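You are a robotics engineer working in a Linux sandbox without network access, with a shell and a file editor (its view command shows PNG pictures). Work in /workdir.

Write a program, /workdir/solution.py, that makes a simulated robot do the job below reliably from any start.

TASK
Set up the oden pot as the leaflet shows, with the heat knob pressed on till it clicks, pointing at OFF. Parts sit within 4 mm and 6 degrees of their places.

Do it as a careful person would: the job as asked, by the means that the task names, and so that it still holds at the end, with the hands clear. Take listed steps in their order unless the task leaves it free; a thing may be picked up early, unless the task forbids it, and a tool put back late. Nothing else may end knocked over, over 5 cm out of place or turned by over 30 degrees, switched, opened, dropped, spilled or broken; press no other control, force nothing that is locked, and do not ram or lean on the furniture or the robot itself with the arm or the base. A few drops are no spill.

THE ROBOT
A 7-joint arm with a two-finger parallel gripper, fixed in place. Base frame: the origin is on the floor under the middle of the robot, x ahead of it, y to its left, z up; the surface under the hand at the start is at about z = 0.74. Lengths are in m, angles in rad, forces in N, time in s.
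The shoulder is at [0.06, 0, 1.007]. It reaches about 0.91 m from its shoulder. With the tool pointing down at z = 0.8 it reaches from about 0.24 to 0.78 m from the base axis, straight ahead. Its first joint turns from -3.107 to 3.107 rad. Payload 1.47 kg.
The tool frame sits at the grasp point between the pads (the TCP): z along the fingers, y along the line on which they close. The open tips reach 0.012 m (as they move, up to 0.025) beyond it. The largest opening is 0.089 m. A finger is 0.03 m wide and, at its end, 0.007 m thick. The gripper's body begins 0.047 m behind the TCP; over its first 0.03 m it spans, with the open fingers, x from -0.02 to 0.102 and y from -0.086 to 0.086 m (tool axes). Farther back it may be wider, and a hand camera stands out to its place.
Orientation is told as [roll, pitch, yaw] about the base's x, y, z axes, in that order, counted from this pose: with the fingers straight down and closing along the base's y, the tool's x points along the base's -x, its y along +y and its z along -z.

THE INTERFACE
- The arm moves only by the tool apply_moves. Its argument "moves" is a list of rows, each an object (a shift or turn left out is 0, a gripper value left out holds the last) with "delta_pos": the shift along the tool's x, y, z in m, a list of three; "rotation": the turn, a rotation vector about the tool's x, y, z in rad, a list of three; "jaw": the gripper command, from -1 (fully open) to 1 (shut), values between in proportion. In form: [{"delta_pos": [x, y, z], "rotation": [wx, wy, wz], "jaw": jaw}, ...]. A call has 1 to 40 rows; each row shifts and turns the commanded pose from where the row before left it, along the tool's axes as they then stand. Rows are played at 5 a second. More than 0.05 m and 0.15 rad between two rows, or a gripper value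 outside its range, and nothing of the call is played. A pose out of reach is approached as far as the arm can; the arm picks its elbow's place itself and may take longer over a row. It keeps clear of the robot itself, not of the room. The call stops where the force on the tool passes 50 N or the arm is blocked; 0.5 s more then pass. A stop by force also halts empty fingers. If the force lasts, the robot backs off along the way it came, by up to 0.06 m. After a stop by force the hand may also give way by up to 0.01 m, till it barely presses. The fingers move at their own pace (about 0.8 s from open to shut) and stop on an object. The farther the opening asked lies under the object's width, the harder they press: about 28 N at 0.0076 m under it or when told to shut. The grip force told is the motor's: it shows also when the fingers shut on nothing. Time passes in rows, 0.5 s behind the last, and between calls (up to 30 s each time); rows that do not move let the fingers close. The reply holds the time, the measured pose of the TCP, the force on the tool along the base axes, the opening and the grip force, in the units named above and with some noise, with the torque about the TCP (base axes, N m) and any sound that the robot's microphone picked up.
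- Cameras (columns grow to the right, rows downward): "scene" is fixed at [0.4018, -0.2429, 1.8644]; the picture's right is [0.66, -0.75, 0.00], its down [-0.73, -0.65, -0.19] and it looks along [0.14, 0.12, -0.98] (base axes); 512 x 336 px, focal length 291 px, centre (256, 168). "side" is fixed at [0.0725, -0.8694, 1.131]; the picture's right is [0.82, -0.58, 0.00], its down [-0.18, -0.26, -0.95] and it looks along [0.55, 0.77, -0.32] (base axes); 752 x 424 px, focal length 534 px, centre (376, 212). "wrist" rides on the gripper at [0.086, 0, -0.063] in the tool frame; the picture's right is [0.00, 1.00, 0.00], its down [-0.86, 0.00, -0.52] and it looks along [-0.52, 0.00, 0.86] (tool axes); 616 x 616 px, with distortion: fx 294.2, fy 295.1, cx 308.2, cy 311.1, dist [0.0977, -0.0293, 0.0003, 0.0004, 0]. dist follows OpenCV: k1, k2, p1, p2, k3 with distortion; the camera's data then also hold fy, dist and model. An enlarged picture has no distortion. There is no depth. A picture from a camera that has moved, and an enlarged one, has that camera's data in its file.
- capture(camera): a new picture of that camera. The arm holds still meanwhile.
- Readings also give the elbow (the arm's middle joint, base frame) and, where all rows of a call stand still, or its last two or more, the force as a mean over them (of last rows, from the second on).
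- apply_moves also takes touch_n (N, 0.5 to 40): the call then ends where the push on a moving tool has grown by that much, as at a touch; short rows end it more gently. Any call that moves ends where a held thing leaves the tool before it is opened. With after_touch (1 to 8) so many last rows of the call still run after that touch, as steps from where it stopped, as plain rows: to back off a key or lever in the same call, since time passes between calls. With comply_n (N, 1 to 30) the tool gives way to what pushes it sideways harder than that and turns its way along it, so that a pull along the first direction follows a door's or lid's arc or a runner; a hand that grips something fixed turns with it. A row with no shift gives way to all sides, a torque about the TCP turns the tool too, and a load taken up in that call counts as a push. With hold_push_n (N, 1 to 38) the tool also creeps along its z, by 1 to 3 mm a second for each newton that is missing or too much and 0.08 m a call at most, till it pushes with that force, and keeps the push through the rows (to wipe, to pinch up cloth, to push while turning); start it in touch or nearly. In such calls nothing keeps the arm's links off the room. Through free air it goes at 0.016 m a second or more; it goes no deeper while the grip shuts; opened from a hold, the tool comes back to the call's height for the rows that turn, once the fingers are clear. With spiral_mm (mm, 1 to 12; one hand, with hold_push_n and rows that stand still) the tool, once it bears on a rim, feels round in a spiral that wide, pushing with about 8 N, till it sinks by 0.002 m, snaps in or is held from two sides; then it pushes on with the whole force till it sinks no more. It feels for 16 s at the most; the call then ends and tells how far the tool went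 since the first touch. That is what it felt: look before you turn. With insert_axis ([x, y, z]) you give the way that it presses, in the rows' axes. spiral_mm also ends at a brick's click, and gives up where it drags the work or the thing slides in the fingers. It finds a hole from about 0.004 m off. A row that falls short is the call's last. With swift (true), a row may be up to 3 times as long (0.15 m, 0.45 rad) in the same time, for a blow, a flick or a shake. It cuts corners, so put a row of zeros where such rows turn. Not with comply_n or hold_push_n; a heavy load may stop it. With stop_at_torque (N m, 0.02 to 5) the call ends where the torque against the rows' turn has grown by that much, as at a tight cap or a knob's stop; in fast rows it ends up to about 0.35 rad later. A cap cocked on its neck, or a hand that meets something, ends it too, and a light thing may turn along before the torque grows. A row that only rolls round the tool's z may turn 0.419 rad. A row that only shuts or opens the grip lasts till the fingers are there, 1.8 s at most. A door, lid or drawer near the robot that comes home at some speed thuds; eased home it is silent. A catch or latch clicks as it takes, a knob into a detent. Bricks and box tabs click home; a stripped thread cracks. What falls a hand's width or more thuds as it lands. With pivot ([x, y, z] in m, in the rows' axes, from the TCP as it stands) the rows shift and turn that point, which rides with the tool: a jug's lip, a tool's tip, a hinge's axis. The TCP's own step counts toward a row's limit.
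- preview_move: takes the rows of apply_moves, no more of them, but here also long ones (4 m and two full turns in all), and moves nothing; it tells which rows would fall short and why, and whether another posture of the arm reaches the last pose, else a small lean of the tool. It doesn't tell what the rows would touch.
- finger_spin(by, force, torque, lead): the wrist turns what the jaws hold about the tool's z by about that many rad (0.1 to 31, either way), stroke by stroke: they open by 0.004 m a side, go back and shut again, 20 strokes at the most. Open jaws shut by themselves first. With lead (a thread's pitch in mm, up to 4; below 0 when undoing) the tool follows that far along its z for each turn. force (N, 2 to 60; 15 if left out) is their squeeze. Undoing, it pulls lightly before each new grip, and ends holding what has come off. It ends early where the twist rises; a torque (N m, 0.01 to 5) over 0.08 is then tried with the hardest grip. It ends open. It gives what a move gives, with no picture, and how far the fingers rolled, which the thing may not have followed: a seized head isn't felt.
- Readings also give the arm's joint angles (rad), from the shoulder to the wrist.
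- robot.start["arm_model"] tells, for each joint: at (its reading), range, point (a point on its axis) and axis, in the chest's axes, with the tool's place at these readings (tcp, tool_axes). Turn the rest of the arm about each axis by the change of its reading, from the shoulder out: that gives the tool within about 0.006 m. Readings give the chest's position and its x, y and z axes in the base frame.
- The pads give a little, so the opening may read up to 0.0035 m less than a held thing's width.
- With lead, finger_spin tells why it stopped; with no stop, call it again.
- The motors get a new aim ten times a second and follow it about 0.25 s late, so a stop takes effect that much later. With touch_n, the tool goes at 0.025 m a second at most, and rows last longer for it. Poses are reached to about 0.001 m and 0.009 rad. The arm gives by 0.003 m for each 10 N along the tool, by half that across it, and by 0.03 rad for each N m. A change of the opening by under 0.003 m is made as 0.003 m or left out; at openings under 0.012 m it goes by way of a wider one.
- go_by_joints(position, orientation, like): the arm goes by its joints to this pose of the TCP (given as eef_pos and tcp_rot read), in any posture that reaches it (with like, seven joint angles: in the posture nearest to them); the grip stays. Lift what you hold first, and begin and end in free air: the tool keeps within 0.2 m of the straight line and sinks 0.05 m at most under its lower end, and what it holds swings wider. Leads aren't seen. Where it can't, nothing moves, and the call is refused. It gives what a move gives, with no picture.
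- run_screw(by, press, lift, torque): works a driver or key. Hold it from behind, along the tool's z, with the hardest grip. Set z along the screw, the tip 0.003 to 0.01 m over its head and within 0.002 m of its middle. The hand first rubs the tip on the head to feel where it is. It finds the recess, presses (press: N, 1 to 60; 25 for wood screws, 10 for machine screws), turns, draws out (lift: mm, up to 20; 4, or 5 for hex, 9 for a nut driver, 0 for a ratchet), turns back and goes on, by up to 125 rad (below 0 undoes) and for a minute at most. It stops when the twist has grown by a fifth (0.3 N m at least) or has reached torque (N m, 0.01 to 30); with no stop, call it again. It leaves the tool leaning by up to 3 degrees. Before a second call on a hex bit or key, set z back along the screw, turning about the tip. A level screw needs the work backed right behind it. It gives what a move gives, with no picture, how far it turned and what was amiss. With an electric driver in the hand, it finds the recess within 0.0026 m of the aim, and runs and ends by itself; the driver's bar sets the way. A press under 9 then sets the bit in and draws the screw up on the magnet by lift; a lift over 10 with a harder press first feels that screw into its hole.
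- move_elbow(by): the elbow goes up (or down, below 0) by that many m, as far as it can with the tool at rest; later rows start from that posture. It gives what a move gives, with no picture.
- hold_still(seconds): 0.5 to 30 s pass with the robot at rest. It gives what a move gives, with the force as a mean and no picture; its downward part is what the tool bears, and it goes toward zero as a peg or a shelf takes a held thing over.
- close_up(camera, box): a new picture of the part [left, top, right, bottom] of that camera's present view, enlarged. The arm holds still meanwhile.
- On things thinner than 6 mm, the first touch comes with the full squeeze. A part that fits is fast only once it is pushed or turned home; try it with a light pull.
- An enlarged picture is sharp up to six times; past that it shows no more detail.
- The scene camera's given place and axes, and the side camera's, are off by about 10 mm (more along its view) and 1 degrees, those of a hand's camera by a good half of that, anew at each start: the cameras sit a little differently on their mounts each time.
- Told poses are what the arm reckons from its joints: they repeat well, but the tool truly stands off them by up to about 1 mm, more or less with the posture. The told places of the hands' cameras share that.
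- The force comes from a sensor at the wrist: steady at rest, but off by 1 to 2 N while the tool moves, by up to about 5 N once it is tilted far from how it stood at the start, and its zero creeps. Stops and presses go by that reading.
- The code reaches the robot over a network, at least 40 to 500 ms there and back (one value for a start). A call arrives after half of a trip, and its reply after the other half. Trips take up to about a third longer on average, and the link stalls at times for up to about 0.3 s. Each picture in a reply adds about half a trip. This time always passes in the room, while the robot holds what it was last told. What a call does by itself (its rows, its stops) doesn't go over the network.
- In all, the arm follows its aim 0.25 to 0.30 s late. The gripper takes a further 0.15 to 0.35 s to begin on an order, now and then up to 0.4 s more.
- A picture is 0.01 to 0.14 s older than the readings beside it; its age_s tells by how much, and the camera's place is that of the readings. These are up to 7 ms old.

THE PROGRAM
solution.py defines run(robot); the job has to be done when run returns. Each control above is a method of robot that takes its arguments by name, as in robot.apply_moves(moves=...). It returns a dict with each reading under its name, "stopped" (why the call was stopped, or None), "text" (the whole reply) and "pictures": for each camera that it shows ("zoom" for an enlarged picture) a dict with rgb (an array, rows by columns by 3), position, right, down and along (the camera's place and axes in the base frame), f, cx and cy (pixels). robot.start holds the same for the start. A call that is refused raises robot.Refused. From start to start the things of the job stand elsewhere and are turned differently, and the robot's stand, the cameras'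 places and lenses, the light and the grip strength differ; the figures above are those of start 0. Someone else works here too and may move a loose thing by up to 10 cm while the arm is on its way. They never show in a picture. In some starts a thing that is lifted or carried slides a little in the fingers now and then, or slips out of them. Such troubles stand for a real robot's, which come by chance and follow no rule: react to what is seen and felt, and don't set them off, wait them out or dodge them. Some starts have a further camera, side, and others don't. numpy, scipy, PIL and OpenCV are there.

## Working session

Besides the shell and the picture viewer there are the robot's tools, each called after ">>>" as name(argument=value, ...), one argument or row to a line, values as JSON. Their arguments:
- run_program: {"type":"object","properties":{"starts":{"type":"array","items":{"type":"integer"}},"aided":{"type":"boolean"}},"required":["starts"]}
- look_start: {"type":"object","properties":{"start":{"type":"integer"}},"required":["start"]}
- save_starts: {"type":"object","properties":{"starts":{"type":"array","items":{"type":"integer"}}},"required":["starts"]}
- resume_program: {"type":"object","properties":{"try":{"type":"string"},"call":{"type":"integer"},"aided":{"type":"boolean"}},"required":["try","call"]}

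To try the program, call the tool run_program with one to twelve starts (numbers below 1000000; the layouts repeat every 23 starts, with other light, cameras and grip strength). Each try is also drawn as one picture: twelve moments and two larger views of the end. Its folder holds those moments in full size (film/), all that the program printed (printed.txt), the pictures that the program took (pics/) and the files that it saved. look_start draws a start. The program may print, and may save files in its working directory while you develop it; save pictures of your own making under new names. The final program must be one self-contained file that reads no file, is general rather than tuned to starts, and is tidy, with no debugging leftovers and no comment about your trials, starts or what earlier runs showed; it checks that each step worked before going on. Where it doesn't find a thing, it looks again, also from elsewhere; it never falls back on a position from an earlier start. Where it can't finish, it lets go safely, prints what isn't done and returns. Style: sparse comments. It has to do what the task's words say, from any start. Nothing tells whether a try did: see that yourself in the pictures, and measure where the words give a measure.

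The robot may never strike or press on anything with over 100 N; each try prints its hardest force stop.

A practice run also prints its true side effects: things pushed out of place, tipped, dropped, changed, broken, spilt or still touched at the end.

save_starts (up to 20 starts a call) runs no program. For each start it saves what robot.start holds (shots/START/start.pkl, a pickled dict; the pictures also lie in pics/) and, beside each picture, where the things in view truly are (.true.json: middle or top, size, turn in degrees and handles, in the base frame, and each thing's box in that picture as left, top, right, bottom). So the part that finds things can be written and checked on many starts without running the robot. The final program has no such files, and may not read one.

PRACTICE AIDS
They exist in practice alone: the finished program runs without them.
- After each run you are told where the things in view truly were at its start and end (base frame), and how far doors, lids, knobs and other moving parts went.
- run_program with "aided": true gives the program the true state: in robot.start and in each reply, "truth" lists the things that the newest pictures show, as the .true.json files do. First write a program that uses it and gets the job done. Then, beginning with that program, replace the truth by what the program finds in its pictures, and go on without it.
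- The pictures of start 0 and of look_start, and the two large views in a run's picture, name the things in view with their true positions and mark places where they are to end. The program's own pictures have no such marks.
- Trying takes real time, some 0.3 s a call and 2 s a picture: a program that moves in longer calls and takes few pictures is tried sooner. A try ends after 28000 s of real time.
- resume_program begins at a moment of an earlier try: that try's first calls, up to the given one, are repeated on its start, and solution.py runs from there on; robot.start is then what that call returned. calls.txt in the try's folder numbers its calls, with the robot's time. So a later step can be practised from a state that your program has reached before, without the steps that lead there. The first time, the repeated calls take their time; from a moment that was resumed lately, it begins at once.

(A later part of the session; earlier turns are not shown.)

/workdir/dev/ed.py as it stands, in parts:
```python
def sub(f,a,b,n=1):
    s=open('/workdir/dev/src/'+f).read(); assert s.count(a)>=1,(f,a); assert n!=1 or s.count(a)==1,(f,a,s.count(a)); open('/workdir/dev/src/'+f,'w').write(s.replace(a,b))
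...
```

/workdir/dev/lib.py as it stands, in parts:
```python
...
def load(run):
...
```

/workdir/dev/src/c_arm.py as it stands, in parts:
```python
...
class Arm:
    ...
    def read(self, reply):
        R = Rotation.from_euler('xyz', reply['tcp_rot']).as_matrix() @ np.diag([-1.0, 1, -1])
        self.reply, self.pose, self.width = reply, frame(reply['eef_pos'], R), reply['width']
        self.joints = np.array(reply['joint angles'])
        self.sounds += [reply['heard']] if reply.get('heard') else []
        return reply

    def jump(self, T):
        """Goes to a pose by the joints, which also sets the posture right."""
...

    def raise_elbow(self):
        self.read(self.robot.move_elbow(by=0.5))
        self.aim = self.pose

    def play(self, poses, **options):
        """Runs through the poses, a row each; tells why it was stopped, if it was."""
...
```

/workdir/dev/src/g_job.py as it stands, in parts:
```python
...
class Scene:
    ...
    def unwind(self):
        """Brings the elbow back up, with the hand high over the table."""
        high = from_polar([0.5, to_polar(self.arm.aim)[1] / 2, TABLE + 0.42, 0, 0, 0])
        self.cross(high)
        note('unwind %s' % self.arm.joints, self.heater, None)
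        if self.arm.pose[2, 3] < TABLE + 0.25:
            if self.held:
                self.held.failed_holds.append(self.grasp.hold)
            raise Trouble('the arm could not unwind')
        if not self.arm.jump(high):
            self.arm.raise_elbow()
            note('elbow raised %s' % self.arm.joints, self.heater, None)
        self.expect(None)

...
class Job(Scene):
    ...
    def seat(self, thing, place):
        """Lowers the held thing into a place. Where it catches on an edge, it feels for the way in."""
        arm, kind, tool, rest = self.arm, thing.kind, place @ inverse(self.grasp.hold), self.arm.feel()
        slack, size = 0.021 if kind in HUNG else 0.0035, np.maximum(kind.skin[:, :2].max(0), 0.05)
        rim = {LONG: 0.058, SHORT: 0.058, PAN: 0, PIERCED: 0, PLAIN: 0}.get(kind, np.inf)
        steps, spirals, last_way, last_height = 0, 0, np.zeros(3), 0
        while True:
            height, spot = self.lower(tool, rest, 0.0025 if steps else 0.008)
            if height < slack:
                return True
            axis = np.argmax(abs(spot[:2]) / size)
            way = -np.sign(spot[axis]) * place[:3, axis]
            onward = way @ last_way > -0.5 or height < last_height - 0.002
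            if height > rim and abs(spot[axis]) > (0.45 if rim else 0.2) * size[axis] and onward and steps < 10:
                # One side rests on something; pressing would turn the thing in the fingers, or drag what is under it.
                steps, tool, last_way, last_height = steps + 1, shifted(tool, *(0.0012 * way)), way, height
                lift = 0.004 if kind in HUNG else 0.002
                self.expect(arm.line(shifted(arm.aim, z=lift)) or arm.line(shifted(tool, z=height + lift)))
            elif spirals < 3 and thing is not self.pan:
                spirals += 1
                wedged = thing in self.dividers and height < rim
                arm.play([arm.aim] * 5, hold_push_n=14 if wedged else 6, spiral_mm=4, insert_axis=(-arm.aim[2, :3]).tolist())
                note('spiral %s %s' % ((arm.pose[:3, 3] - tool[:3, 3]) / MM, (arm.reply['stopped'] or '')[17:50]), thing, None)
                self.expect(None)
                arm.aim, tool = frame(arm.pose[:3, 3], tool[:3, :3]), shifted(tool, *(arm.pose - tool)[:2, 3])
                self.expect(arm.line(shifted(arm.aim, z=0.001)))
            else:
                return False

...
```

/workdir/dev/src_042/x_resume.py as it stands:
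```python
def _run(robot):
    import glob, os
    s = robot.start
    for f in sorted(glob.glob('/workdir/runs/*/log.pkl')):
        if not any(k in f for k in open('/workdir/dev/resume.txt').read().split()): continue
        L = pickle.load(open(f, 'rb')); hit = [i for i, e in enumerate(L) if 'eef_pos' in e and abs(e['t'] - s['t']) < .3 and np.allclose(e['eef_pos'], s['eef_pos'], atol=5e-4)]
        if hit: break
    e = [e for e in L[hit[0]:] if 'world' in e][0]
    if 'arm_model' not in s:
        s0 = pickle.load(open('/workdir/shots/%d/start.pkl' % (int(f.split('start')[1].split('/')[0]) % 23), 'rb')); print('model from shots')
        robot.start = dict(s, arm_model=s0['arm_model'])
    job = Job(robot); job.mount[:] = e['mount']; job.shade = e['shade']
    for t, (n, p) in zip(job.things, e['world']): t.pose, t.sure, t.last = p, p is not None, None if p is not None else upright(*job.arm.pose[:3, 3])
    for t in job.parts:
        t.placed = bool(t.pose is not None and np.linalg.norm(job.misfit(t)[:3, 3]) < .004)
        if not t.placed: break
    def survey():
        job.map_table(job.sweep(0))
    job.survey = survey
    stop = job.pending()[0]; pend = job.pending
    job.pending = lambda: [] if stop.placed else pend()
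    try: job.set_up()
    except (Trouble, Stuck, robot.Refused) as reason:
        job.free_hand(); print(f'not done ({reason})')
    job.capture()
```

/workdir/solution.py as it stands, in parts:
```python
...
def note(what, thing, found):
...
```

```bash
cd /workdir/dev; sed -i 's/rim = {LONG: 0.058, SHORT: 0.058/rim = {LONG: 0.045, SHORT: 0.058/' src/g_job.py; sh build.sh x_resume.py; grep -n " 78[0-9]\.[0-9] s\| 77[0-9]\.[0-9] s" /workdir/runs/042_start301/calls.txt; echo 042_start301 > resume.txt
```

```text
418:418 770.8 s hold_still
419:419 772.9 s apply_moves
420:420 774.5 s apply_moves
421:421 775.5 s apply_moves
422:422 779.0 s apply_moves
423:423 780.0 s apply_moves
424:424 780.4 s capture
425:425 780.8 s close_up
426:426 784.6 s apply_moves
427:427 785.7 s apply_moves
428:428 786.7 s apply_moves
429:429 787.0 s capture
430:430 787.5 s close_up
```

>>> resume_program(
  try="042_start301",
  call=428,
  aided=true,
)

```text
start 301: the program ran to its end; ended at 787 s after 0 calls; force stops 0; side effects: none; picture: runs/043_start301/film.png
truly, at the start (base frame, m): oden heater middle [0.376, -0.037, 0.781], turned 61.0 degrees; inner pan middle [0.422, 0.324, 0.775], turned 99.0 degrees; long divider middle [0.662, 0.095, 0.778], turned -71.0 degrees; short divider middle [0.594, 0.072, 0.778], turned -71.0 degrees; short divider middle [0.628, 0.083, 0.778], turned -71.0 degrees; tofu basket middle [0.528, -0.425, 0.768], turned -92.0 degrees; pierced lid middle [0.366, -0.348, 0.758], turned 123.0 degrees; plain lid middle [0.695, -0.355, 0.758], turned 155.0 degrees; sake warmer middle [0.602, -0.102, 0.802], turned 159.0 degrees; mustard pot middle [0.673, -0.193, 0.767], turned -170.0 degrees; heat knob middle [0.482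, -0.516, 0.75], turned 48.0 degrees
truly, at the end (base frame, m): oden heater middle [0.376, -0.037, 0.781], turned 61.0 degrees; inner pan middle [0.362, -0.065, 0.799], turned 62.0 degrees; long divider middle [0.274, -0.127, 0.835], turned -57.0 degrees; short divider middle [0.594, 0.072, 0.778], turned -71.0 degrees; short divider middle [0.628, 0.083, 0.778], turned -71.0 degrees; tofu basket middle [0.528, -0.425, 0.768], turned -92.0 degrees; pierced lid middle [0.366, -0.348, 0.758], turned 123.0 degrees; plain lid middle [0.695, -0.355, 0.758], turned 155.0 degrees; sake warmer middle [0.548, -0.293, 0.802], turned 168.0 degrees; mustard pot middle [0.673, -0.193, 0.767], turned -170.0 degrees; heat knob middle [0.473, 0.045, 0.821], turned 62.0 degrees
real 0 cpu 0 calls 0 MB 113; CRASH Traceback (most recent call last):
```

```bash
cat /workdir/runs/043_start301/dev.txt | tail -12
```

```text
CRASH Traceback (most recent call last):
  File "solution.py", line 2077, in run
    try: _run(Spy(robot))
         ~~~~^^^^^^^^^^^^
  File "solution.py", line 2049, in _run
    e = [e for e in L[hit[0]:] if 'world' in e][0]
                      ~~~^^^
IndexError: list index out of range
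```

```bash
cd /workdir/dev; sed -i "s/abs(e\['t'\] - s\['t'\]) < .3 and np.allclose(e\['eef_pos'\], s\['eef_pos'\], atol=5e-4)/abs(e['t'] - s['t']) < 3 and np.allclose(e['eef_pos'], s['eef_pos'], atol=2e-3)/" src/x_resume.py; sh build.sh x_resume.py; python - <<'E'
import pickle
L=pickle.load(open('/workdir/runs/042_start301/log.pkl','rb'))
for n in (103,104,105,107,108): print(n,L[n-1]['call'],L[n-1].get('t'),L[n-1].get('eef_pos'))
E
ls /workdir/runs/043_start301 /workdir/runs/043_start301/pics | head -20; tail -3 /workdir/runs/043_start301/calls.txt
```

```text
103 apply_moves 785.7 [0.2523, -0.1324, 0.9951]
104 apply_moves 786.7 [0.2527, -0.1304, 0.9952]
105 capture None None
107 apply_moves 791.3 [0.2847, -0.1273, 0.9665]
108 apply_moves 792.4 [0.2846, -0.1274, 0.9666]
/workdir/runs/043_start301:
calls.txt
dev.txt
film
film.png
log.pkl
printed.txt
solution.py
426 784.7 s apply_moves
427 785.8 s apply_moves
428 786.8 s apply_movesls: cannot access '/workdir/runs/043_start301/pics': No such file or directory
```

>>> resume_program(
  try="042_start301",
  call=428,
  aided=true,
)

```text
start 301: the program ran to its end; ended at 787 s after 0 calls; force stops 0; side effects: none; picture: runs/044_start301/film.png
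truly, at the start (base frame, m): oden heater middle [0.376, -0.037, 0.781], turned 61.0 degrees; inner pan middle [0.422, 0.324, 0.775], turned 99.0 degrees; long divider middle [0.662, 0.095, 0.778], turned -71.0 degrees; short divider middle [0.594, 0.072, 0.778], turned -71.0 degrees; short divider middle [0.628, 0.083, 0.778], turned -71.0 degrees; tofu basket middle [0.528, -0.425, 0.768], turned -92.0 degrees; pierced lid middle [0.366, -0.348, 0.758], turned 123.0 degrees; plain lid middle [0.695, -0.355, 0.758], turned 155.0 degrees; sake warmer middle [0.602, -0.102, 0.802], turned 159.0 degrees; mustard pot middle [0.673, -0.193, 0.767], turned -170.0 degrees; heat knob middle [0.482, -0.516, 0.75], turned 48.0 degrees
truly, at the end (base frame, m): oden heater middle [0.376, -0.037, 0.781], turned 61.0 degrees; inner pan middle [0.362, -0.065, 0.799], turned 62.0 degrees; long divider middle [0.274, -0.127, 0.835], turned -57.0 degrees; short divider middle [0.594, 0.072, 0.778], turned -71.0 degrees; short divider middle [0.628, 0.083, 0.778], turned -71.0 degrees; tofu basket middle [0.528, -0.425, 0.768], turned -92.0 degrees; pierced lid middle [0.366, -0.348, 0.758], turned 123.0 degrees; plain lid middle [0.695, -0.355, 0.758], turned 155.0 degrees; sake warmer middle [0.548, -0.293, 0.802], turned 168.0 degrees; mustard pot middle [0.673, -0.193, 0.767], turned -170.0 degrees; heat knob middle [0.473, 0.045, 0.821], turned 62.0 degrees
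real 0 cpu 0 calls 0 MB 113; CRASH Traceback (most recent call last):
```

```bash
cd /workdir/dev; cat resume.txt; tail -8 /workdir/runs/044_start301/dev.txt; sed -i "s|^    e = \[e for e in L\[hit|    print(s['t'], s['eef_pos'], f)\n&|" src/x_resume.py; sh build.sh x_resume.py
```

```text
042_start301
  File "solution.py", line 2077, in run
    try: _run(Spy(robot))
         ~~~~^^^^^^^^^^^^
  File "solution.py", line 2049, in _run
    e = [e for e in L[hit[0]:] if 'world' in e][0]
                      ~~~^^^
IndexError: list index out of range
```

>>> resume_program(
  try="042_start301",
  call=428,
  aided=true,
)

```text
start 301: the program ran to its end; ended at 787 s after 0 calls; force stops 0; side effects: none; picture: runs/045_start301/film.png
truly, at the start (base frame, m): oden heater middle [0.376, -0.037, 0.781], turned 61.0 degrees; inner pan middle [0.422, 0.324, 0.775], turned 99.0 degrees; long divider middle [0.662, 0.095, 0.778], turned -71.0 degrees; short divider middle [0.594, 0.072, 0.778], turned -71.0 degrees; short divider middle [0.628, 0.083, 0.778], turned -71.0 degrees; tofu basket middle [0.528, -0.425, 0.768], turned -92.0 degrees; pierced lid middle [0.366, -0.348, 0.758], turned 123.0 degrees; plain lid middle [0.695, -0.355, 0.758], turned 155.0 degrees; sake warmer middle [0.602, -0.102, 0.802], turned 159.0 degrees; mustard pot middle [0.673, -0.193, 0.767], turned -170.0 degrees; heat knob middle [0.482, -0.516, 0.75], turned 48.0 degrees
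truly, at the end (base frame, m): oden heater middle [0.376, -0.037, 0.781], turned 61.0 degrees; inner pan middle [0.362, -0.065, 0.799], turned 62.0 degrees; long divider middle [0.274, -0.127, 0.835], turned -57.0 degrees; short divider middle [0.594, 0.072, 0.778], turned -71.0 degrees; short divider middle [0.628, 0.083, 0.778], turned -71.0 degrees; tofu basket middle [0.528, -0.425, 0.768], turned -92.0 degrees; pierced lid middle [0.366, -0.348, 0.758], turned 123.0 degrees; plain lid middle [0.695, -0.355, 0.758], turned 155.0 degrees; sake warmer middle [0.548, -0.293, 0.802], turned 168.0 degrees; mustard pot middle [0.673, -0.193, 0.767], turned -170.0 degrees; heat knob middle [0.473, 0.045, 0.821], turned 62.0 degrees
real 0 cpu 0 calls 0 MB 112; CRASH Traceback (most recent call last):
```

```bash
head -3 /workdir/runs/045_start301/dev.txt
```

```text
786.8 [0.2524, -0.1303, 0.9922] /workdir/runs/044_start301/log.pkl
CRASH Traceback (most recent call last):
  File "solution.py", line 2078, in run
```

```bash
cd /workdir/dev; sed -i "s/atol=2e-3/atol=5e-3/" src/x_resume.py; sh build.sh x_resume.py
```

```text
(no output)
```

>>> resume_program(
  try="042_start301",
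  call=428,
  aided=true,
)

```text
start 301: the program ran to its end; ended at 1052 s after 144 calls; force stops 0; side effects: none; picture: runs/046_start301/film.png
truly, at the start (base frame, m): oden heater middle [0.376, -0.037, 0.781], turned 61.0 degrees; inner pan middle [0.422, 0.324, 0.775], turned 99.0 degrees; long divider middle [0.662, 0.095, 0.778], turned -71.0 degrees; short divider middle [0.594, 0.072, 0.778], turned -71.0 degrees; short divider middle [0.628, 0.083, 0.778], turned -71.0 degrees; tofu basket middle [0.528, -0.425, 0.768], turned -92.0 degrees; pierced lid middle [0.366, -0.348, 0.758], turned 123.0 degrees; plain lid middle [0.695, -0.355, 0.758], turned 155.0 degrees; sake warmer middle [0.602, -0.102, 0.802], turned 159.0 degrees; mustard pot middle [0.673, -0.193, 0.767], turned -170.0 degrees; heat knob middle [0.482, -0.516, 0.75], turned 48.0 degrees
truly, at the end (base frame, m): oden heater middle [0.376, -0.037, 0.781], turned 61.0 degrees; inner pan middle [0.36, -0.065, 0.799], turned 62.0 degrees; long divider middle [0.36, -0.066, 0.796], turned -118.0 degrees; short divider middle [0.594, 0.072, 0.778], turned -71.0 degrees; short divider middle [0.628, 0.083, 0.778], turned -71.0 degrees; tofu basket middle [0.528, -0.425, 0.768], turned -92.0 degrees; pierced lid middle [0.366, -0.348, 0.758], turned 123.0 degrees; plain lid middle [0.695, -0.355, 0.758], turned 155.0 degrees; sake warmer middle [0.548, -0.293, 0.802], turned 168.0 degrees; mustard pot middle [0.673, -0.193, 0.767], turned -170.0 degrees; heat knob middle [0.473, 0.045, 0.821], turned 62.0 degrees; divider stand middle [0.626, 0.083, 0.752], turned -71.0 degrees
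real 242 cpu 22 calls 140 MB 323; 34/8 long divider: TROUBLE 0.5 is not a number from -0.4 to
```

```bash
cut -c1-170 /workdir/runs/046_start301/dev.txt | grep "final\|fetch\|TROUBLE\|unwind\|aside\|push\|lower\|spiral\|elbow\|error" | head -50
```

```text
24/8 long divider: error [ 72.07 -34.25  68.  ] 61.6
24/8 long divider: final [45.    0.    1.57 30.    3.   15.    0.    0.    0.  ] [ 0.28 -0.69  0.84  1.38 -0.75 -0.5 ] -> [ 0.32 -0.09  0.82  0.18 -0.08  1.17]
34/8 oden heater: unwind [ 1.79 -0.33 -1.85  1.31 -0.32  1.73  0.22]
34/8 long divider: TROUBLE 0.5 is not a number from -0.4 to 0.4
36/8 oden heater: unwind [ 1.97 -0.37 -1.81  1.29 -0.36  1.75  0.24]
40/8 long divider: lower h 129.8 f [ 0.   -0.09  0.88]
43/8 long divider: lower h 127.7 f [-0.02 -0.01  0.03]
46/8 long divider: lower h 124.7 f [-0.14  0.08  0.43]
49/8 long divider: lower h 123.4 f [-0.13 -0.32  0.52]
52/8 long divider: lower h 121.2 f [-0.1  -0.07  0.06]
55/8 long divider: lower h 116.6 f [-0.06  0.03  0.35]
58/8 long divider: lower h 94.9 f [-0.05  0.05  0.16]
61/8 long divider: lower h 86.2 f [ 1.23 -0.53  4.07]
62/8 long divider: lowered h 86.2 spot [14.18 12.35  2.93]
68/8 oden heater: unwind [ 2.04 -0.38 -1.78  1.3  -0.38  1.75  0.26]
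98/17 oden heater: unwind [ 0.81  0.24 -1.04  1.31  0.21  1.71 -0.14]
111/23 long divider: error [-53.34 124.04  32.74] -71.1
111/23 long divider: final [ 0.    0.    1.57 30.    3.   15.    0.    0.    0.  ] [ 0.47 -0.17  0.85  0.01  0.32  0.01] -> [ 0.31 -0.19  0.83 -0.29  0.09 -1.88]
130/24 long divider: lower h 4.0 f [0.28 0.13 2.11]
131/24 long divider: lowered h 4.0 spot [28.78 21.33  0.02]
139/27 long divider: error [-0.71  0.02  0.  ] 0.0
```

```bash
cd /workdir/dev; sed -i 's/move_elbow(by=0.5)/move_elbow(by=0.4)/' src/c_arm.py; sh build.sh x_resume.py
```

```text
(no output)
```

>>> resume_program(
  try="042_start301",
  call=428,
  aided=true,
)

```text
start 301: the program ran to its end; ended at 892 s after 59 calls; force stops 0; side effects: none; picture: runs/047_start301/film.png
truly, at the start (base frame, m): oden heater middle [0.376, -0.037, 0.781], turned 61.0 degrees; inner pan middle [0.422, 0.324, 0.775], turned 99.0 degrees; long divider middle [0.662, 0.095, 0.778], turned -71.0 degrees; short divider middle [0.594, 0.072, 0.778], turned -71.0 degrees; short divider middle [0.628, 0.083, 0.778], turned -71.0 degrees; tofu basket middle [0.528, -0.425, 0.768], turned -92.0 degrees; pierced lid middle [0.366, -0.348, 0.758], turned 123.0 degrees; plain lid middle [0.695, -0.355, 0.758], turned 155.0 degrees; sake warmer middle [0.602, -0.102, 0.802], turned 159.0 degrees; mustard pot middle [0.673, -0.193, 0.767], turned -170.0 degrees; heat knob middle [0.482, -0.516, 0.75], turned 48.0 degrees
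truly, at the end (base frame, m): oden heater middle [0.376, -0.037, 0.781], turned 61.0 degrees; inner pan middle [0.362, -0.064, 0.799], turned 62.0 degrees; long divider middle [0.362, -0.064, 0.796], turned 62.0 degrees; short divider middle [0.594, 0.072, 0.778], turned -71.0 degrees; short divider middle [0.628, 0.083, 0.778], turned -71.0 degrees; tofu basket middle [0.528, -0.425, 0.768], turned -92.0 degrees; pierced lid middle [0.366, -0.348, 0.758], turned 123.0 degrees; plain lid middle [0.695, -0.355, 0.758], turned 155.0 degrees; sake warmer middle [0.548, -0.293, 0.802], turned 168.0 degrees; mustard pot middle [0.673, -0.193, 0.767], turned -170.0 degrees; heat knob middle [0.473, 0.045, 0.821], turned 62.0 degrees; divider stand middle [0.626, 0.083, 0.752], turned -71.0 degrees
real 103 cpu 6 calls 58 MB 272
```

```bash
cut -c1-170 /workdir/runs/047_start301/dev.txt | grep "final\|fetch\|TROUBLE\|unwind\|aside\|push\|lower\|spiral\|elbow\|error" | head -50
```

```text
25/8 long divider: error [ 72.09 -34.19  68.  ] 61.6
25/8 long divider: final [45.    0.    1.57 30.    3.   15.    0.    0.    0.  ] [ 0.28 -0.69  0.84  1.38 -0.75 -0.5 ] -> [ 0.32 -0.09  0.82  0.18 -0.08  1.17]
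36/8 oden heater: unwind [ 1.81 -0.33 -1.87  1.3  -0.32  1.73  0.22]
37/8 oden heater: elbow raised [ 1.89 -0.27 -2.02  1.31 -0.24  1.71  0.16]
46/9 long divider: lowered h -0.9 spot [0. 0. 0.]
51/9 oden heater: unwind [ 0.96  0.35 -1.32  1.3   0.35  1.74 -0.24]
57/12 long divider: error [0.58 0.43 0.  ] -0.1
```

```bash
cd /workdir/dev; cat > e1.py <<'E'
from ed import *
sub('c_arm.py',"""    def raise_elbow(self):
        self.read(self.robot.move_elbow(by=0.4))
        self.aim = self.pose

""","")
sub('g_job.py',"""        if not self.arm.jump(high):
            self.arm.raise_elbow()
            note('elbow raised %s' % self.arm.joints, self.heater, None)
""","""        self.arm.jump(high)
""")
E
python e1.py; python final.py; cat chk.py; sed -n 120,420p /workdir/solution.py | head -130
```

```text
1958 lines; longest 144 over 130: 28 over 120: 82
import pickle,glob,sys,re,numpy as np
GOAL={'heat knob':[(119,-45,821,360)],'inner pan':[(-31,0,799,180)],'long divider':[(-31,0,796,180)],'short divider':[(5.2,0,796,-180),(-67.2,0,796,-180)],
 'tofu basket':[(41.3,-39.4,796,180)],'pierced lid':[(-87.3,0,847,360)],'plain lid':[(25.3,0,847,180)],'sake warmer':[(-103.6,39.3,830,0)],'mustard pot':[(119,42,837,0)]}
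def verdict(T):
    H=[t for t in T if t['name']=='oden heater'][0]; a=np.radians(H['yaw']); R=np.array([[np.cos(a),np.sin(a)],[-np.sin(a),np.cos(a)]]); out=[]; worst=(0,''); wy=(0,''); n=0
    for t in T:
        if t['name'] in GOAL:
            n+=1; xy=R@(np.array(t['centre'][:2])-H['centre'][:2])*1000
            g=min(GOAL[t['name']],key=lambda g:np.hypot(*(xy-g[:2]))); d=np.hypot(*(xy-g[:2])); dz=t['centre'][2]*1000-g[2]
            p=abs(g[3]); dy=0 if not p else (t['yaw']-H['yaw']-90*(g[3]<0)+p/2)%p-p/2
            worst=max(worst,(round(float(d),1),t['name'])); wy=max(wy,(abs(dy),t['name']))
            if d>4 or abs(dz)>1.5 or abs(dy)>5 or t.get('tilt',0)>4: out.append('%s d%.0f z%.0f y%.0f t%d'%(t['name'],d,dz,dy,t.get('tilt',0)))
    return ('OK' if not out and n==10 else 'FAIL(%d) %s'%(n,out))+' worst %s %s'%(worst,wy)
if __name__=='__main__':
  for d in sorted(sum([glob.glob('/workdir/runs/%s*'%a) for a in sys.argv[1:]],[])):
    L=pickle.load(open(d+'/log.pkl','rb')); txt=open(d+'/dev.txt').read()
    print(d.split('/')[-1],verdict(L[-1]['truth']) if 'truth' in L[-1] else '', 'snap' if any('snap' in str(e.get('heard')) for e in L) else 'NOSNAP', 'maxF %.0f'%max(np.linalg.norm(e['force']) for e in L if 'force' in e))
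    for l in txt.split('\n'):
        if any(k in l for k in ('!!','TROUBLE','<<<','gone','spiral','fetch','true up','doubted','push ','CRASH','REOP','not done','find pot','fallen','measure free')) and 'snap' not in l and not ('find s' in l and 'q0.[6-9]' in l): print('    ',re.sub(' +',' ',l)[:150])

    def skin(self, spacing):
        """Points on its sides and ends."""
        rims = []
        for outline in (self.first, self.second):
            centre = outline.mean(0)
            for share in np.linspace(0, 1, int(np.abs(outline - centre).max() / spacing) + 2)[1:-1]:
                rims.append(centre + share * (outline - centre))
        for share in np.linspace(0, 1, int(np.abs(self.second - self.first).max() / spacing) + 2):
            rims.append(self.first + share * (self.second - self.first))
        return np.vstack([along(a, b, spacing)[1:] for rim in rims for a, b in zip(rim, np.roll(rim, 1, 0))])

    def hides(self, eye, points, margin):
        """Which points are behind it, seen from the eye; a margin above zero swells it."""
        normals, offsets = self.planes[:, :3], self.planes[:, 3] - margin
        here, there = points @ normals.T + offsets, normals @ eye + offsets
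        cross = here / np.where(here == there, 1e-12, here - there)
        enter = np.where(here > 0, np.where(there > 0, 2, cross), 0).max(1)
        leave = np.where((here <= 0) & (there > 0), cross, 1).min(1)
        return enter < leave

    def distances(self, eye, rays):
        """How far along each ray it lies; infinite where the ray misses it."""
        planes = self.planes.astype(np.float32)
        rates = planes[:, :3] @ rays.T
        cross = -(planes[:, :3] @ eye + planes[:, 3])[:, None] / np.where(rates == 0, 1e-9, rates)
        enter, leave = np.where(rates < 0, cross, 0).max(0), np.where(rates >= 0, cross, np.inf).min(0)
        return np.where(enter < leave, enter, np.inf)


def box(x0, x1, y0, y1, z0, z1):
    return Solid(oblong(x0, x1, y0, y1, z0), oblong(x0, x1, y0, y1, z1))


def drum(r0, r1, z0, z1, x=0.0, y=0.0):
    return Solid(ring(r0, z0, x, y), ring(r1, z1, x, y))


def tray(x, y, wall, floor, top):
    return [box(-x, x, -y, y, 0, floor), box(-x, x, -y, wall - y, 0, top), box(-x, x, y - wall, y, 0, top),
            box(-x, wall - x, -y, y, 0, top), box(x - wall, x, -y, y, 0, top)]


# An edge point is a row: place, direction, the normals of its two faces, and 1 if it only shows as a contour.

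UP = np.array([0, 0, 1.0])


def stroke(a, b, first, second, spacing=5.0, contour=0):
    a, b = np.array(a, float), np.array(b, float)
    count = max(2, int(np.linalg.norm(b - a) / spacing))
    points = a + (b - a) * np.linspace(0, 1, count + 2)[1:-1, None]
    return np.c_[points * MM, np.tile(np.r_[unit(b - a), first, second, contour], (count, 1))]


def outline(corners, normal, spacing=5.0):
    return np.vstack([stroke(a, b, normal, normal, spacing) for a, b in zip(corners, np.roll(corners, -1, 0))])


def brim(x0, x1, y0, y1, z, up=1, out=1, spacing=5.0):
    """The four edges between a level face and the walls that face out or in."""
    corners = oblong(x0, x1, y0, y1, z) / MM
    return np.vstack([stroke(a, b, up * UP, out * unit(np.cross(b - a, UP)), spacing)
                      for a, b in zip(corners, np.roll(corners, -1, 0))])


def posts(x, y, z0, z1, spacing=5.0):
    return np.vstack([stroke((i * x, j * y, z0), (i * x, j * y, z1), (i, 0, 0), (0, j, 0), spacing)
                      for i, j in product((1, -1), repeat=2)])


def circle(radius, z, first=(0, 1), second=(0, 1), x=0.0, y=0.0, count=36):
    """The faces' normals are given as outward and upward parts."""
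    out = ring(1 / MM, 0, count=count)
    return np.c_[ring(radius, z, x, y, count), np.cross(UP, out), first[0] * out + first[1] * UP,
                 second[0] * out + second[1] * UP, np.zeros(count)]


def flank(r0, r1, z0, z1, spacing=5.0):
    out = ring(1 / MM, 0, count=32)
    normals = np.roll(out, 1, 0) + out + 2 * (r0 - r1) / (z1 - z0) * UP
    return np.vstack([stroke(r0 * o + z0 * UP, r1 * o + z1 * UP, a, b, spacing, 1)
                      for o, a, b in zip(out, normals, np.roll(normals, -1, 0))])


def dots(places, z):
    """Points that show from all sides."""
    return np.array([[x * MM, y * MM, z * MM, 1, 0, 0, *UP, *-UP, 0] for x, y in places])


def facing(edges, eyes):
    """Which edge points are turned to each eye."""
    first, second = [eyes @ n.T > (n * edges[:, :3]).sum(1) for n in (edges[:, 6:9], edges[:, 9:12])]
    return np.where(edges[:, 12] > 0, first != second, first | second)


# ---------------------------------------------------------------- the things (mm, from the middle of their foot)

# across: the closing line's angle, None on round things; floor: lowest height for the fingertips;
# slack: how far the closing line may be off, so that the thing turns into line; rough: a cost, on grips that
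# only serve to set it down elsewhere; side: the roll about x after which this is a grip from above.
Grip = namedtuple('Grip', 'x y across floor width opening slack rough side', defaults=(0.0, 0.0, 0.0))


# Bounds on warmth, greenness and brightness, counted from the table's colour.
COLOURS = {'table': ((-1, -1, -9), (0.1, 1, 9)), 'grey': ((0.22, -0.04, -9), (0.52, 0.04, 9)),
           'white': ((0.22, -0.04, 0.15), (0.52, 0.04, 9)), 'dark': ((0.2, -0.04, -9), (0.5, 0.06, -0.15)),
           'wood': ((0.58, 0.025, -9), (1.2, 0.16, 9)), 'brown': ((0.55, -0.2, -9), (1.3, -0.02, 0.3)),
           'cool': ((-1, -1, -9), (0.5, 1, 9)), 'warm': ((0.35, -0.03, -9), (1.2, 0.16, 9)),
           'copper': ((1.0, -1, -9), (9, 0.02, -0.1)), 'yellow': ((0.4, 0.05, -9), (1.5, 1, 9))}


class Kind:
    """period: the turn after which it looks the same; sides: the quarter turns by which it can topple."""

    def __init__(self, name, solids, edges, paint, period, grips=(), details=(), sides=0):
        self.name, self.solids, self.period, self.grips, self.sides = name, solids, period, grips, sides
        self.round = any(grip.across is None for grip in grips)
        self.edges = np.vstack([*edges, *details])
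        self.sketch = np.random.default_rng(0).permutation(np.vstack(edges))[:200]
        self.paint = np.vstack([np.zeros((0, 13))] + list(paint.values()))
        self.tints = np.array([list(COLOURS).index(colour) for colour, spots in paint.items() for _ in spots], int)
        self.skin = np.vstack([solid.skin(0.012) for solid in solids])
        self.height = self.skin[:, 2].max()
        self.radius = np.linalg.norm(self.skin[:, :2], axis=1).max()
        self.middle = frame((0, 0, self.height / 2))

    def rolled(self, angle):
        """A turn about the line through its middle along x."""
        return self.middle @ frame(R=turn([angle, 0, 0])) @ inverse(self.middle)
```

```bash
cd /workdir/dev; cat src/d_view.py src/f_find.py
```

```text
# ---------------------------------------------------------------- pictures

CAMERA = frame((0.0862, 0, -0.0631), np.array([[0, 1, 0], [-0.8556, 0, -0.5177], [-0.5177, 0, 0.8556]]).T)
BINS = 8


def nudge(step):
    return frame(step[:3], turn(step[3:]))


class View:
    """A picture of the hand camera. The mount correction is shared by all views and changes in place."""

    def __init__(self, picture, mount, tool, width):
        self.mount, self.tool, self.width = mount, tool, width
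        axes = np.array([picture['right'], picture['down'], picture['along']]).T
        self.told = frame(apply(tool, CAMERA[:3, 3]), Rotation.from_matrix(axes).as_matrix())
        self.lens = np.array([[picture['f'], 0, picture['cx'] - 0.5],
                              [0, picture.get('fy', picture['f']), picture['cy'] - 0.5], [0, 0, 1]])
        self.rgb = np.ascontiguousarray(picture['rgb'])
        if picture.get('dist') is not None:
            bent, self.lens = self.lens, self.lens @ np.diag([1.06, 1.06, 1])
            maps = cv2.initUndistortRectifyMap(bent, np.array(picture['dist'], float), None, self.lens,
                                               self.rgb.shape[1::-1], cv2.CV_32FC1)
            self.rgb = cv2.remap(self.rgb, *maps, cv2.INTER_CUBIC, borderMode=cv2.BORDER_REPLICATE)
        self.size = np.array(self.rgb.shape[1::-1])
        self.image = cv2.GaussianBlur(np.sqrt(self.rgb.astype(np.float32) + 8), (0, 0), 0.8)
        self.cached = None

    def clues(self, table):
        self.cached = self.cached or Clues(self, table)
        return self.cached

    def camera(self):
        return self.told @ nudge(self.mount)

    def matrix(self):
        return self.lens @ inverse(self.camera())[:3]

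    def project(self, points):
        matrix = self.matrix()
        pixels = points @ matrix[:, :3].T + matrix[:, 3]
        return pixels[..., :2] / np.maximum(pixels[..., 2:], 0.01)

    def shown(self, kind, pose, others):
        """The edge points of a thing that nothing hides in this picture."""
        eye = self.camera()[:3, 3]
        edges = kind.edges[facing(kind.edges, apply(inverse(pose), eye))]
        pixels = self.project(apply(pose, edges[:, :3]))
        edges = edges[((pixels > 6) & (pixels < self.size - 6)).all(1)]
        covers = [(pose, kind.solids, -0.001), (self.tool, finger_solids(self.width), 0.001)]
        for place, solids, margin in covers + [(other.pose, other.kind.solids, 0.0005) for other in others]:
            there, points = apply(inverse(place), eye), apply(inverse(place) @ pose, edges[:, :3])
            edges = edges[~np.any([solid.hides(there, points, margin) for solid in solids], axis=0)]
        return edges

    def trace(self, edges, pose, span):
        """Seeks each edge across its course. Gives the planes of sight through the finds, and their contrast."""
        points = apply(pose, edges[:, :3])
        pixels = self.project(points)
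        course = unit(self.project(points + 1e-4 * edges[:, 3:6] @ pose[:3, :3].T) - pixels)
        across = course[:, ::-1] * [1, -1]
        reach = np.clip(span * self.lens[0, 0] / apply(inverse(self.camera()), points)[:, 2], 1.5, 24)[:, None]
        steps = np.arange(-np.ceil(reach.max()) - 2, np.ceil(reach.max()) + 2.1, 0.5)
        grid = (pixels[:, None, None] + steps[:, None, None] * across[:, None, None]
                + np.arange(-2, 3)[:, None] * course[:, None, None]).astype(np.float32).reshape(len(points), -1, 2)
        profile = cv2.remap(self.image, grid[..., 0], grid[..., 1], cv2.INTER_LINEAR, borderMode=cv2.BORDER_REPLICATE)
        profile = profile.reshape(len(points), -1, 5, 3).mean(2)
        slope = np.linalg.norm(profile[:, 2:] - profile[:, :-2], axis=2)
        left, middle, right, steps = slope[:, :-2], slope[:, 1:-1], slope[:, 2:], steps[2:-2]
        merit = ((middle >= left) & (middle > right)) * middle / (middle + 1) * np.exp(-(steps / reach) ** 2) * (abs(steps) <= reach)
        best = np.arange(len(points)), merit.argmax(1)
        offset = steps[best[1]] + 0.25 * (left - right)[best] / np.minimum((left - 2 * middle + right)[best], -1e-6)
        lines = np.c_[across, -(across * pixels).sum(1) - offset]
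        return unit(lines @ self.lens), middle[best] * (merit[best] > 0)


Sight = namedtuple('Sight', 'view points planes contrast')


def sights_of(kind, pose, views, others, span):
    shown = [(view, view.shown(kind, pose, others)) for view in views]
    return [Sight(view, edges[:, :3], *view.trace(edges, pose, span)) for view, edges in shown if len(edges) > 5]


def misses(sight, pose):
    """How far the model's points lie from the edges found, and how far they may."""
    local = apply(inverse(sight.view.camera()) @ pose, sight.points)
    return (local * sight.planes).sum(1), 0.0002 + 0.5 * local[:, 2] / sight.view.lens[0, 0], local


def adjust(pose, sights, prior, freedom, span, mount_freedom=None):
    """Moves a pose onto the edges found. freedom is a frame and the six spreads of the prior in it."""
    axes, spreads = freedom
    for _ in range(5):
        away = inverse(axes) @ pose @ inverse(prior) @ axes
        weights = 1 / np.r_[spreads, np.full(6, 1e-9) if mount_freedom is None else mount_freedom] ** 2
        normal = np.diag(weights)
        pull = -weights * np.r_[away[:3, 3], rotvec(away), sights[0].view.mount * (mount_freedom is not None)]
        for sight in sights:
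            miss, noise, local = misses(sight, pose)
            to_axes = inverse(axes) @ sight.view.camera()
            planes = sight.planes @ to_axes[:3, :3].T
            slopes = np.c_[planes, np.cross(apply(to_axes, local), planes), -sight.planes, np.cross(sight.planes, local)]
            trust = np.clip(sight.contrast / 0.5 - 0.3, 0, 1) / (1 + (miss / (0.6 * noise + 0.2 * span)) ** 2) ** 2
            trust *= min(1, 40 / len(miss)) / noise ** 2
            normal += slopes.T @ (trust[:, None] * slopes)
            pull -= slopes.T @ (trust * miss)
        step = np.linalg.solve(normal, pull)
        pose = axes @ nudge(step[:6]) @ inverse(axes) @ pose
        if mount_freedom is not None:
            sights[0].view.mount += step[6:]
    return straight(pose)


def fit(kind, pose, views, others, freedom, prior=None, spans=(0.003, 0.002, 0.0012, 0.0008), mount_freedom=None):
    """The pose that best matches the edges, and the share of the visible edges that it explains."""
    prior = pose if prior is None else prior
    for span in spans:
        sights = sights_of(kind, pose, views, others, span)
        if not sights:
            return pose, 0.0
        pose = adjust(pose, sights, prior, freedom, span, mount_freedom)
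    hits = [(abs(miss) < 1.5 * noise) & (sight.contrast > 0.3) for sight in sights for miss, noise, _ in [misses(sight, pose)]]
    return pose, np.concatenate(hits).sum() / (sum(map(len, hits)) + 10)


def polish(kind, pose, views, others, spreads):
    """Fits a pose that is nearly right, from several starts: the two edges of a thin wall are easily mixed up."""
    fits = []
    for step in [0] if kind in (LONG, SHORT) else [0.0018] if kind in (PAN, BASKET) else [0.0018, 0.0045]:
        fits += [fit(kind, pose @ frame((x, y, 0)), views, others, (pose, spreads), pose, (0.0015, 0.001, 0.0008))
                 for x, y in product({0, step, -step}, repeat=2)]
        best = max(fits, key=lambda found: found[1] - 25 * np.linalg.norm((found[0] - pose)[:3, 3]))
        if best[1] > 0.75:
            break
    return best


# ---------------------------------------------------------------- searching

def shades(view):
    """Warmth, greenness and brightness of each pixel."""
    red, green, blue = np.log(view.image ** 2 + 4).transpose(2, 0, 1)
    return np.dstack([red - blue, green - (red + blue) / 2, (red + green + blue) / 3])


def table_shade(views):
    """The table is the bluest thing in sight."""
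    pixels = np.vstack([shades(view)[:400:4, ::4].reshape(-1, 3) for view in views])
    return np.median(pixels[pixels[:, 0] < np.percentile(pixels[:, 0], 15) + 0.07], axis=0)


class Clues:
    """The colours and edges in a picture that the known things do not explain."""
    COARSE = 4

    def __init__(self, view, table):
        self.view = view
        shade = shades(view)
        bare = abs(shade[..., 0] - table[0]) < 0.07
        shade -= np.float32([*table[:2], np.median(shade[..., 2][bare]) if bare.mean() > 0.02 else table[2]])
        outside = ((np.maximum(np.float32(low) - shade, shade - np.float32(high)) / np.float32([0.1, 0.03, 0.25])).max(2)
                   for low, high in COLOURS.values())
        self.all_colours = np.dstack([(100 - 200 * distance.clip(0, 1)).astype(np.int8) for distance in outside])
        dx, dy = [cv2.Sobel(view.image, cv2.CV_32F, *order) * 12.5 for order in ((1, 0), (0, 1))]
        self.all_edges = cv2.Canny(dx.astype(np.int16), dy.astype(np.int16), 16, 32, L2gradient=True) > 0
        self.course = (np.arctan2(2 * (dx * dy).sum(2), (dx * dx - dy * dy).sum(2)) / 2 + PI / 2) * BINS / PI

    def besides(self, others):
        """Sets aside what these things and the hand hide or explain."""
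        view, step = self.view, self.COARSE
        columns, rows = np.meshgrid(*[np.arange(step / 2, size + step / 2, step) for size in view.size])
        rays = (np.c_[columns.ravel(), rows.ravel(), np.ones(rows.size)] @ np.linalg.inv(view.lens).T).astype(np.float32)
        self.colours, edges = self.all_colours.copy(), self.all_edges.astype(np.uint8)
        self.depth = np.where(rows > 0.92 * view.size[1], 0, np.inf)
        for thing in [None] + list(others):
            pose, solids = (thing.pose, thing.kind.solids) if thing else (view.tool, finger_solids(view.width))
            camera = (inverse(pose) @ view.camera()).astype(np.float32)
            depth = np.min([solid.distances(camera[:3, 3], rays @ camera[:3, :3].T) for solid in solids], axis=0)
            depth = cv2.erode(depth.reshape(rows.shape), np.ones((1, 1) if thing else (5, 5)))
            self.depth = np.minimum(self.depth, depth)
            if thing and np.isfinite(depth).any():
                covered = np.isfinite(depth).repeat(step, 0).repeat(step, 1)[:view.size[1], :view.size[0]]
                for tint in set(thing.kind.tints):
                    self.colours[covered, tint] = np.minimum(self.colours[covered, tint], 0)
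                shown = view.shown(thing.kind, pose, [other for other in others if other is not thing])
                ends = view.project(apply(pose, shown[:, None, :3] + np.array([[-0.003], [0.003]]) * shown[:, None, 3:6]))
                cv2.polylines(edges, list(ends.round().astype(np.int32)), False, 0, 3)
        near = [(edges > 0) & (abs(wrap(self.course - k - 0.5, BINS)) < 1.0) for k in range(BINS)]
        self.gaps = np.dstack([cv2.convertScaleAbs(cv2.distanceTransform((~mask).astype(np.uint8), cv2.DIST_L2, 3), alpha=3)
                               for mask in near])
        return self

    def locate(self, rows, poses):
        """Pixel, depth and visibility of model points, for many poses at once."""
        matrices = (self.view.matrix() @ poses).astype(np.float32)
        x, y, depth = (matrices[:, :, :3] @ rows[:, :3].T.astype(np.float32) + matrices[:, :, 3:]).transpose(1, 0, 2)
        depth = np.maximum(depth, 0.01)
        x, y, (width, height) = x / depth, y / depth, self.view.size
        column, row = (x + 0.5).clip(0, width - 1).astype(int), (y + 0.5).clip(0, height - 1).astype(int)
        eyes = np.einsum('nji,nj->ni', poses[:, :3, :3], self.view.camera()[:3, 3] - poses[:, :3, 3])
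        seen = (x > 2) & (x < width - 3) & (y > 2) & (y < height - 3) & facing(rows, eyes)
        return matrices, x, y, column, row, depth, seen & (depth < self.depth[row // self.COARSE, column // self.COARSE] + 0.004)

    def bareness(self, spots):
        """For each point: 1 where it shows the table, -1 where it shows something else, 0 where it is not seen."""
        *_, column, row, _, seen = self.locate(np.c_[spots, np.tile(dots([(0, 0)], 0)[0, 3:], (len(spots), 1))], np.eye(4)[None])
        return (seen * np.where(self.colours[row, column, 0] > 50, 1, -1))[0]

    def colour_score(self, kind, poses):
        if not len(kind.paint):
            return np.zeros(len(poses))
        *_, column, row, _, seen = self.locate(kind.paint, poses)
        votes = self.colours[row, column, kind.tints] * seen / 100
        means = np.array([votes[:, group].sum(1) / (0.7 * seen[:, group].sum(1) + 0.3 * group.sum())
                          for tint in set(kind.tints) for group in [kind.tints == tint]])
        return (means.mean(0) + means.min(0)) / 2

    def edge_score(self, kind, poses, slack, count):
        sketch = kind.sketch[:count]
        matrices, x, y, column, row, depth, seen = self.locate(sketch, poses)
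        dx, dy, dz = (matrices[:, :, :3] @ sketch[:, 3:6].T.astype(np.float32)).transpose(1, 0, 2)
        course = np.floor(np.arctan2(dy - y * dz, dx - x * dz) * (BINS / PI)).astype(int) % BINS
        hits = np.exp(-(self.gaps[row, column, course] / (3.6 + 3 * slack * self.view.lens[0, 0] / depth)) ** 2)
        return ((hits - 0.35) * seen).sum(1) / (0.65 * (0.7 * seen.sum(1) + 0.15 * len(sketch)))


def score(kind, poses, clues, slack, count=200):
    """How well poses agree with the pictures, by colour and by so many edge points."""
    return np.concatenate([sum(0.5 * clue.colour_score(kind, part) + clue.edge_score(kind, part, slack, count) for clue in clues)
                           for part in np.array_split(poses, len(poses) * count // 200000 + 1)])


def uprights(kind, spots, yaws=None):
    """Poses on the spots, turned every way."""
    if yaws is None:
        yaws = np.arange(0, kind.period or 0.01, min(0.3, 0.016 / kind.radius))
    poses = np.tile([upright(0, 0, 0, yaw) for yaw in yaws], (len(spots), 1, 1))
    poses[:, :3, 3] = np.repeat(spots, len(yaws), axis=0)
    return poses


def tumbled(kind, spots, yaw, relief):
    """Poses in which a thing may have come to rest over the spots."""
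    def sometimes(share, spread):
        return RANDOM.normal(0, spread, count) * (RANDOM.random(count) < share)

    count, poses = len(spots), np.tile(np.eye(4, dtype=np.float32), (len(spots), 1, 1))
    roll = RANDOM.integers(0, kind.sides + 1, count) * PI / 2 + sometimes(0.5, 0.5 if kind.sides else 0.25)
    yaws = yaw + RANDOM.integers(0, 2, count) * PI + sometimes(0.8, 0.1) + sometimes(0.6, PI)
    spin = RANDOM.uniform(0, 2 * PI, count) if kind.round else RANDOM.integers(0, 1 + (kind is BASKET), count) * PI / 2
    turns = Rotation.from_euler('xyz', np.c_[roll, sometimes(0.3, 0.25), yaws]) * Rotation.from_rotvec(np.outer(spin, UP))
    poses[:, :3, :3] = turns.as_matrix()
    poses[:, :2, 3] = spots - poses[:, :2, 2] * kind.height / 2
    feelers = np.c_[kind.skin, np.ones(len(kind.skin))][RANDOM.permutation(len(kind.skin))[:100]].astype(np.float32)
    for part in np.array_split(poses, count // 3000 + 1):
        part[:, 2, 3] = -relief.gap(feelers @ part[:, :3].transpose(0, 2, 1))
    return poses


def leaders(kind, poses, scores, count):
    """The best poses that differ from each other."""
    order = np.argsort(-scores)[:40 * count]
    marks = np.einsum('nij,mj->nmi', poses[order, :3], [[kind.radius / 2, 0, 0, 1], [0, 0, kind.height, 1]]).reshape(-1, 6)
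    free, kept = np.ones(len(order), bool), []
    while free.any() and len(kept) < count:
        kept.append(free.argmax())
        free &= np.linalg.norm(marks - marks[kept[-1]], axis=1) > 0.012
    return poses[order[kept]]


def search(kind, poses, clues, pivot, loose, step, count):
    """Sifts rough poses and shakes the best ones into place. loose marks how they may move about the pivot."""
    if len(poses) > 20000:
        poses = poses[np.argsort(-score(kind, poses, clues, 1.5 * step, 40))[:20000]]
    poses = leaders(kind, poses, score(kind, poses, clues, step), count)
    sizes = np.abs(apply(inverse(pivot), kind.skin)).max(0)
    sway = loose * np.r_[1, 1, 1, 1 / np.maximum(sizes[[[1, 2], [0, 2], [0, 1]]].max(1), 0.025)]
    for slack in np.geomspace(step, 0.001, 8 if loose.sum() < 6 else 16):
        shakes = RANDOM.normal(size=(len(poses), 60, 6)) * RANDOM.uniform(0.2, 1, (len(poses), 60, 1)) * slack * sway
        shakes[:, 0] = 0
        tries = (poses @ pivot)[:, None] @ nudges(shakes) @ inverse(pivot)
        scores = score(kind, tries.reshape(-1, 4, 4), clues, slack).reshape(-1, 60)
        poses = tries[np.arange(len(poses)), scores.argmax(1)]
    return [straight(pose) for pose in leaders(kind, poses, scores.max(1), 4)]


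def nudges(steps):
    moves = np.tile(np.eye(4), steps.shape[:-1] + (1, 1))
    moves[..., :3, :3] = Rotation.from_rotvec(steps[..., 3:].reshape(-1, 3)).as_matrix().reshape(moves[..., :3, :3].shape)
    moves[..., :3, 3] = steps[..., :3]
    return moves


def rested(kind, pose, relief):
    """The pose laid level on what is under it; None if it leans, or if nothing is known to bear it."""
    up = pose[2, :3]
    ways = np.array([UP, -UP, unit(up * [1, 1, 0])] if kind.round else [*np.eye(3), *-np.eye(3)])
    way = ways[np.argmax(ways @ up)]
    if way @ up < np.cos(0.13):
        return None
    twist = unit(np.cross(way, up)) * np.arccos(min(way @ up, 1))
    pose = pose @ kind.middle @ frame(R=turn(twist)) @ inverse(kind.middle)
    points = apply(pose, np.vstack([solid.skin(0.004) for solid in kind.solids]))
    foot = points[:, 2].min()
    heights = relief.under(points[points[:, 2] < foot + 0.001])
    heights = heights[abs(heights - foot) < 0.006]
    return shifted(pose, z=float(heights.max()) - foot) if len(heights) else None


def drawn_on(leaflet, kind, pose):
    """Whether a pose has its foot on or in the leaflet, where only a drawing of the thing can be."""
    points = apply(pose, kind.skin)
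    foot = points[points[:, 2] < points[:, 2].min() + 0.003]
    return leaflet.contains(foot * [1, 1, 0] + (TABLE + 0.006) * UP, -0.005).any()


class Match(namedtuple('Match', 'score quality pose')):
    """score sums up the views' colours and edges; quality is the share of the edges that fit exactly."""

    def merit(self):
        return min(self.score, 4 * self.quality) + 2 * self.quality


NOTHING = Match(0, 0, None)
LEVEL = np.array([0.02, 0.02, 1e-5, 1e-5, 1e-5, 0.3])
SLOTTED = np.array([0.02, 0.001, 0.0005, 0.07, 0.002, 0.01])
FREE = np.array([0.02, 0.02, 0.02, 0.3, 0.3, 0.3])


def match(kind, poses, views, others, table, spreads=LEVEL, step=0.008, count=24):
    """The best pose for a thing in the views, beginning from rough ones."""
    def fitted(pose, axes=None, freedom=spreads):
        pose, quality = fit(kind, pose, views, others, (pose @ pivot if axes is None else axes, freedom))
        if any(drawn_on(other, kind, pose) for other in others if other.kind is LEAFLET):
            return Match(-9, 0, pose)
        return Match(score(kind, pose[None], clues, 0.0007)[0], quality, pose)

    clues, loose = [view.clues(table).besides(others) for view in views], spreads > np.repeat([0.001, 0.015], 3)
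    pivot = kind.middle if loose.all() else np.eye(4)
    best = max(map(fitted, search(kind, poses, clues, pivot, loose, step, count)), key=Match.merit)
    if best.quality < 0.8:
        near = [best.pose @ frame(sign * 0.003 * way) for way in np.eye(3)[loose[:3]] for sign in (1, -1)]
        best = max([best, *map(fitted, near)], key=Match.merit)
    if loose.all():
        if kind.sides == 2:
            best = max(best, fitted(best.pose @ kind.rolled(PI)), key=Match.merit)
        level = rested(kind, best.pose, Relief(others, 0))
        if level is not None:
            level = fitted(level, frame((level @ pivot)[:3, 3]), LEVEL)
            best = level if level.quality > best.quality - 0.06 else best
    return best


def scatter(kind, pose, reach, step=0.006):
    """Poses on a level grid round a pose, turned every way."""
    offsets = np.arange(-reach, reach + 1e-6, step)
    spots = pose[:3, 3] + [[x, y, 0] for x in offsets for y in offsets]
    return uprights(kind, spots, None if kind.period else [0.0]) @ frame(R=about_z(yaw_of(pose)))


def finger_offset(view):
    """How far the two fingers seem to lie to one side of the tool's middle."""
    half, tip, offsets = view.width / MM / 2 + 7.3, tip_reach(view.width) / MM, []
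    for y in (half, -half):
        edges = stroke((15, y, tip - 14), (15, y, tip - 6), UP, UP, 1)
        sight = Sight(view, edges[:, :3], *view.trace(edges, view.tool, 0.004))
        offsets.append(np.median(-misses(sight, view.tool)[0] / sight.planes[:, 0]))
    return np.mean(offsets)


def fit_mount(pose, wide, enlarged, table):
    """Corrects the camera's mount until all views agree about the heater. Gives the heater's match."""
    sights, spreads = [], np.r_[[0.007] * 3, [0.012] * 3]
    for view in wide:
        found = match(HEATER, scatter(HEATER, pose, 0.024, 0.012), [view], [], table, FREE * [1, 1, 1, 0.04, 0.04, 1], count=6)
        if found.quality > 0.5:
            sights += sights_of(HEATER, found.pose, [view], [], 0.001)
    if len(sights) < 3:
        return Match(0, 0, pose)
    for span in (0.1, 0.03, 0.01, 0.003):
        pose = adjust(pose, sights, pose, (pose, LEVEL), span, spreads)
    pose, quality = fit(HEATER, pose, enlarged, [], (pose, LEVEL), spans=(0.003, 0.002, 0.001, 0.001), mount_freedom=spreads)
    # This swings the line of sight onto the fingers, about a point as far off as the heater was.
    wide[0].mount += np.clip(np.median([finger_offset(view) for view in wide]), -0.0015, 0.0015) * np.array([-1.6, 0, 0, 0, 5.3, 0])
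    return Match(len(sights), quality, pose)
```

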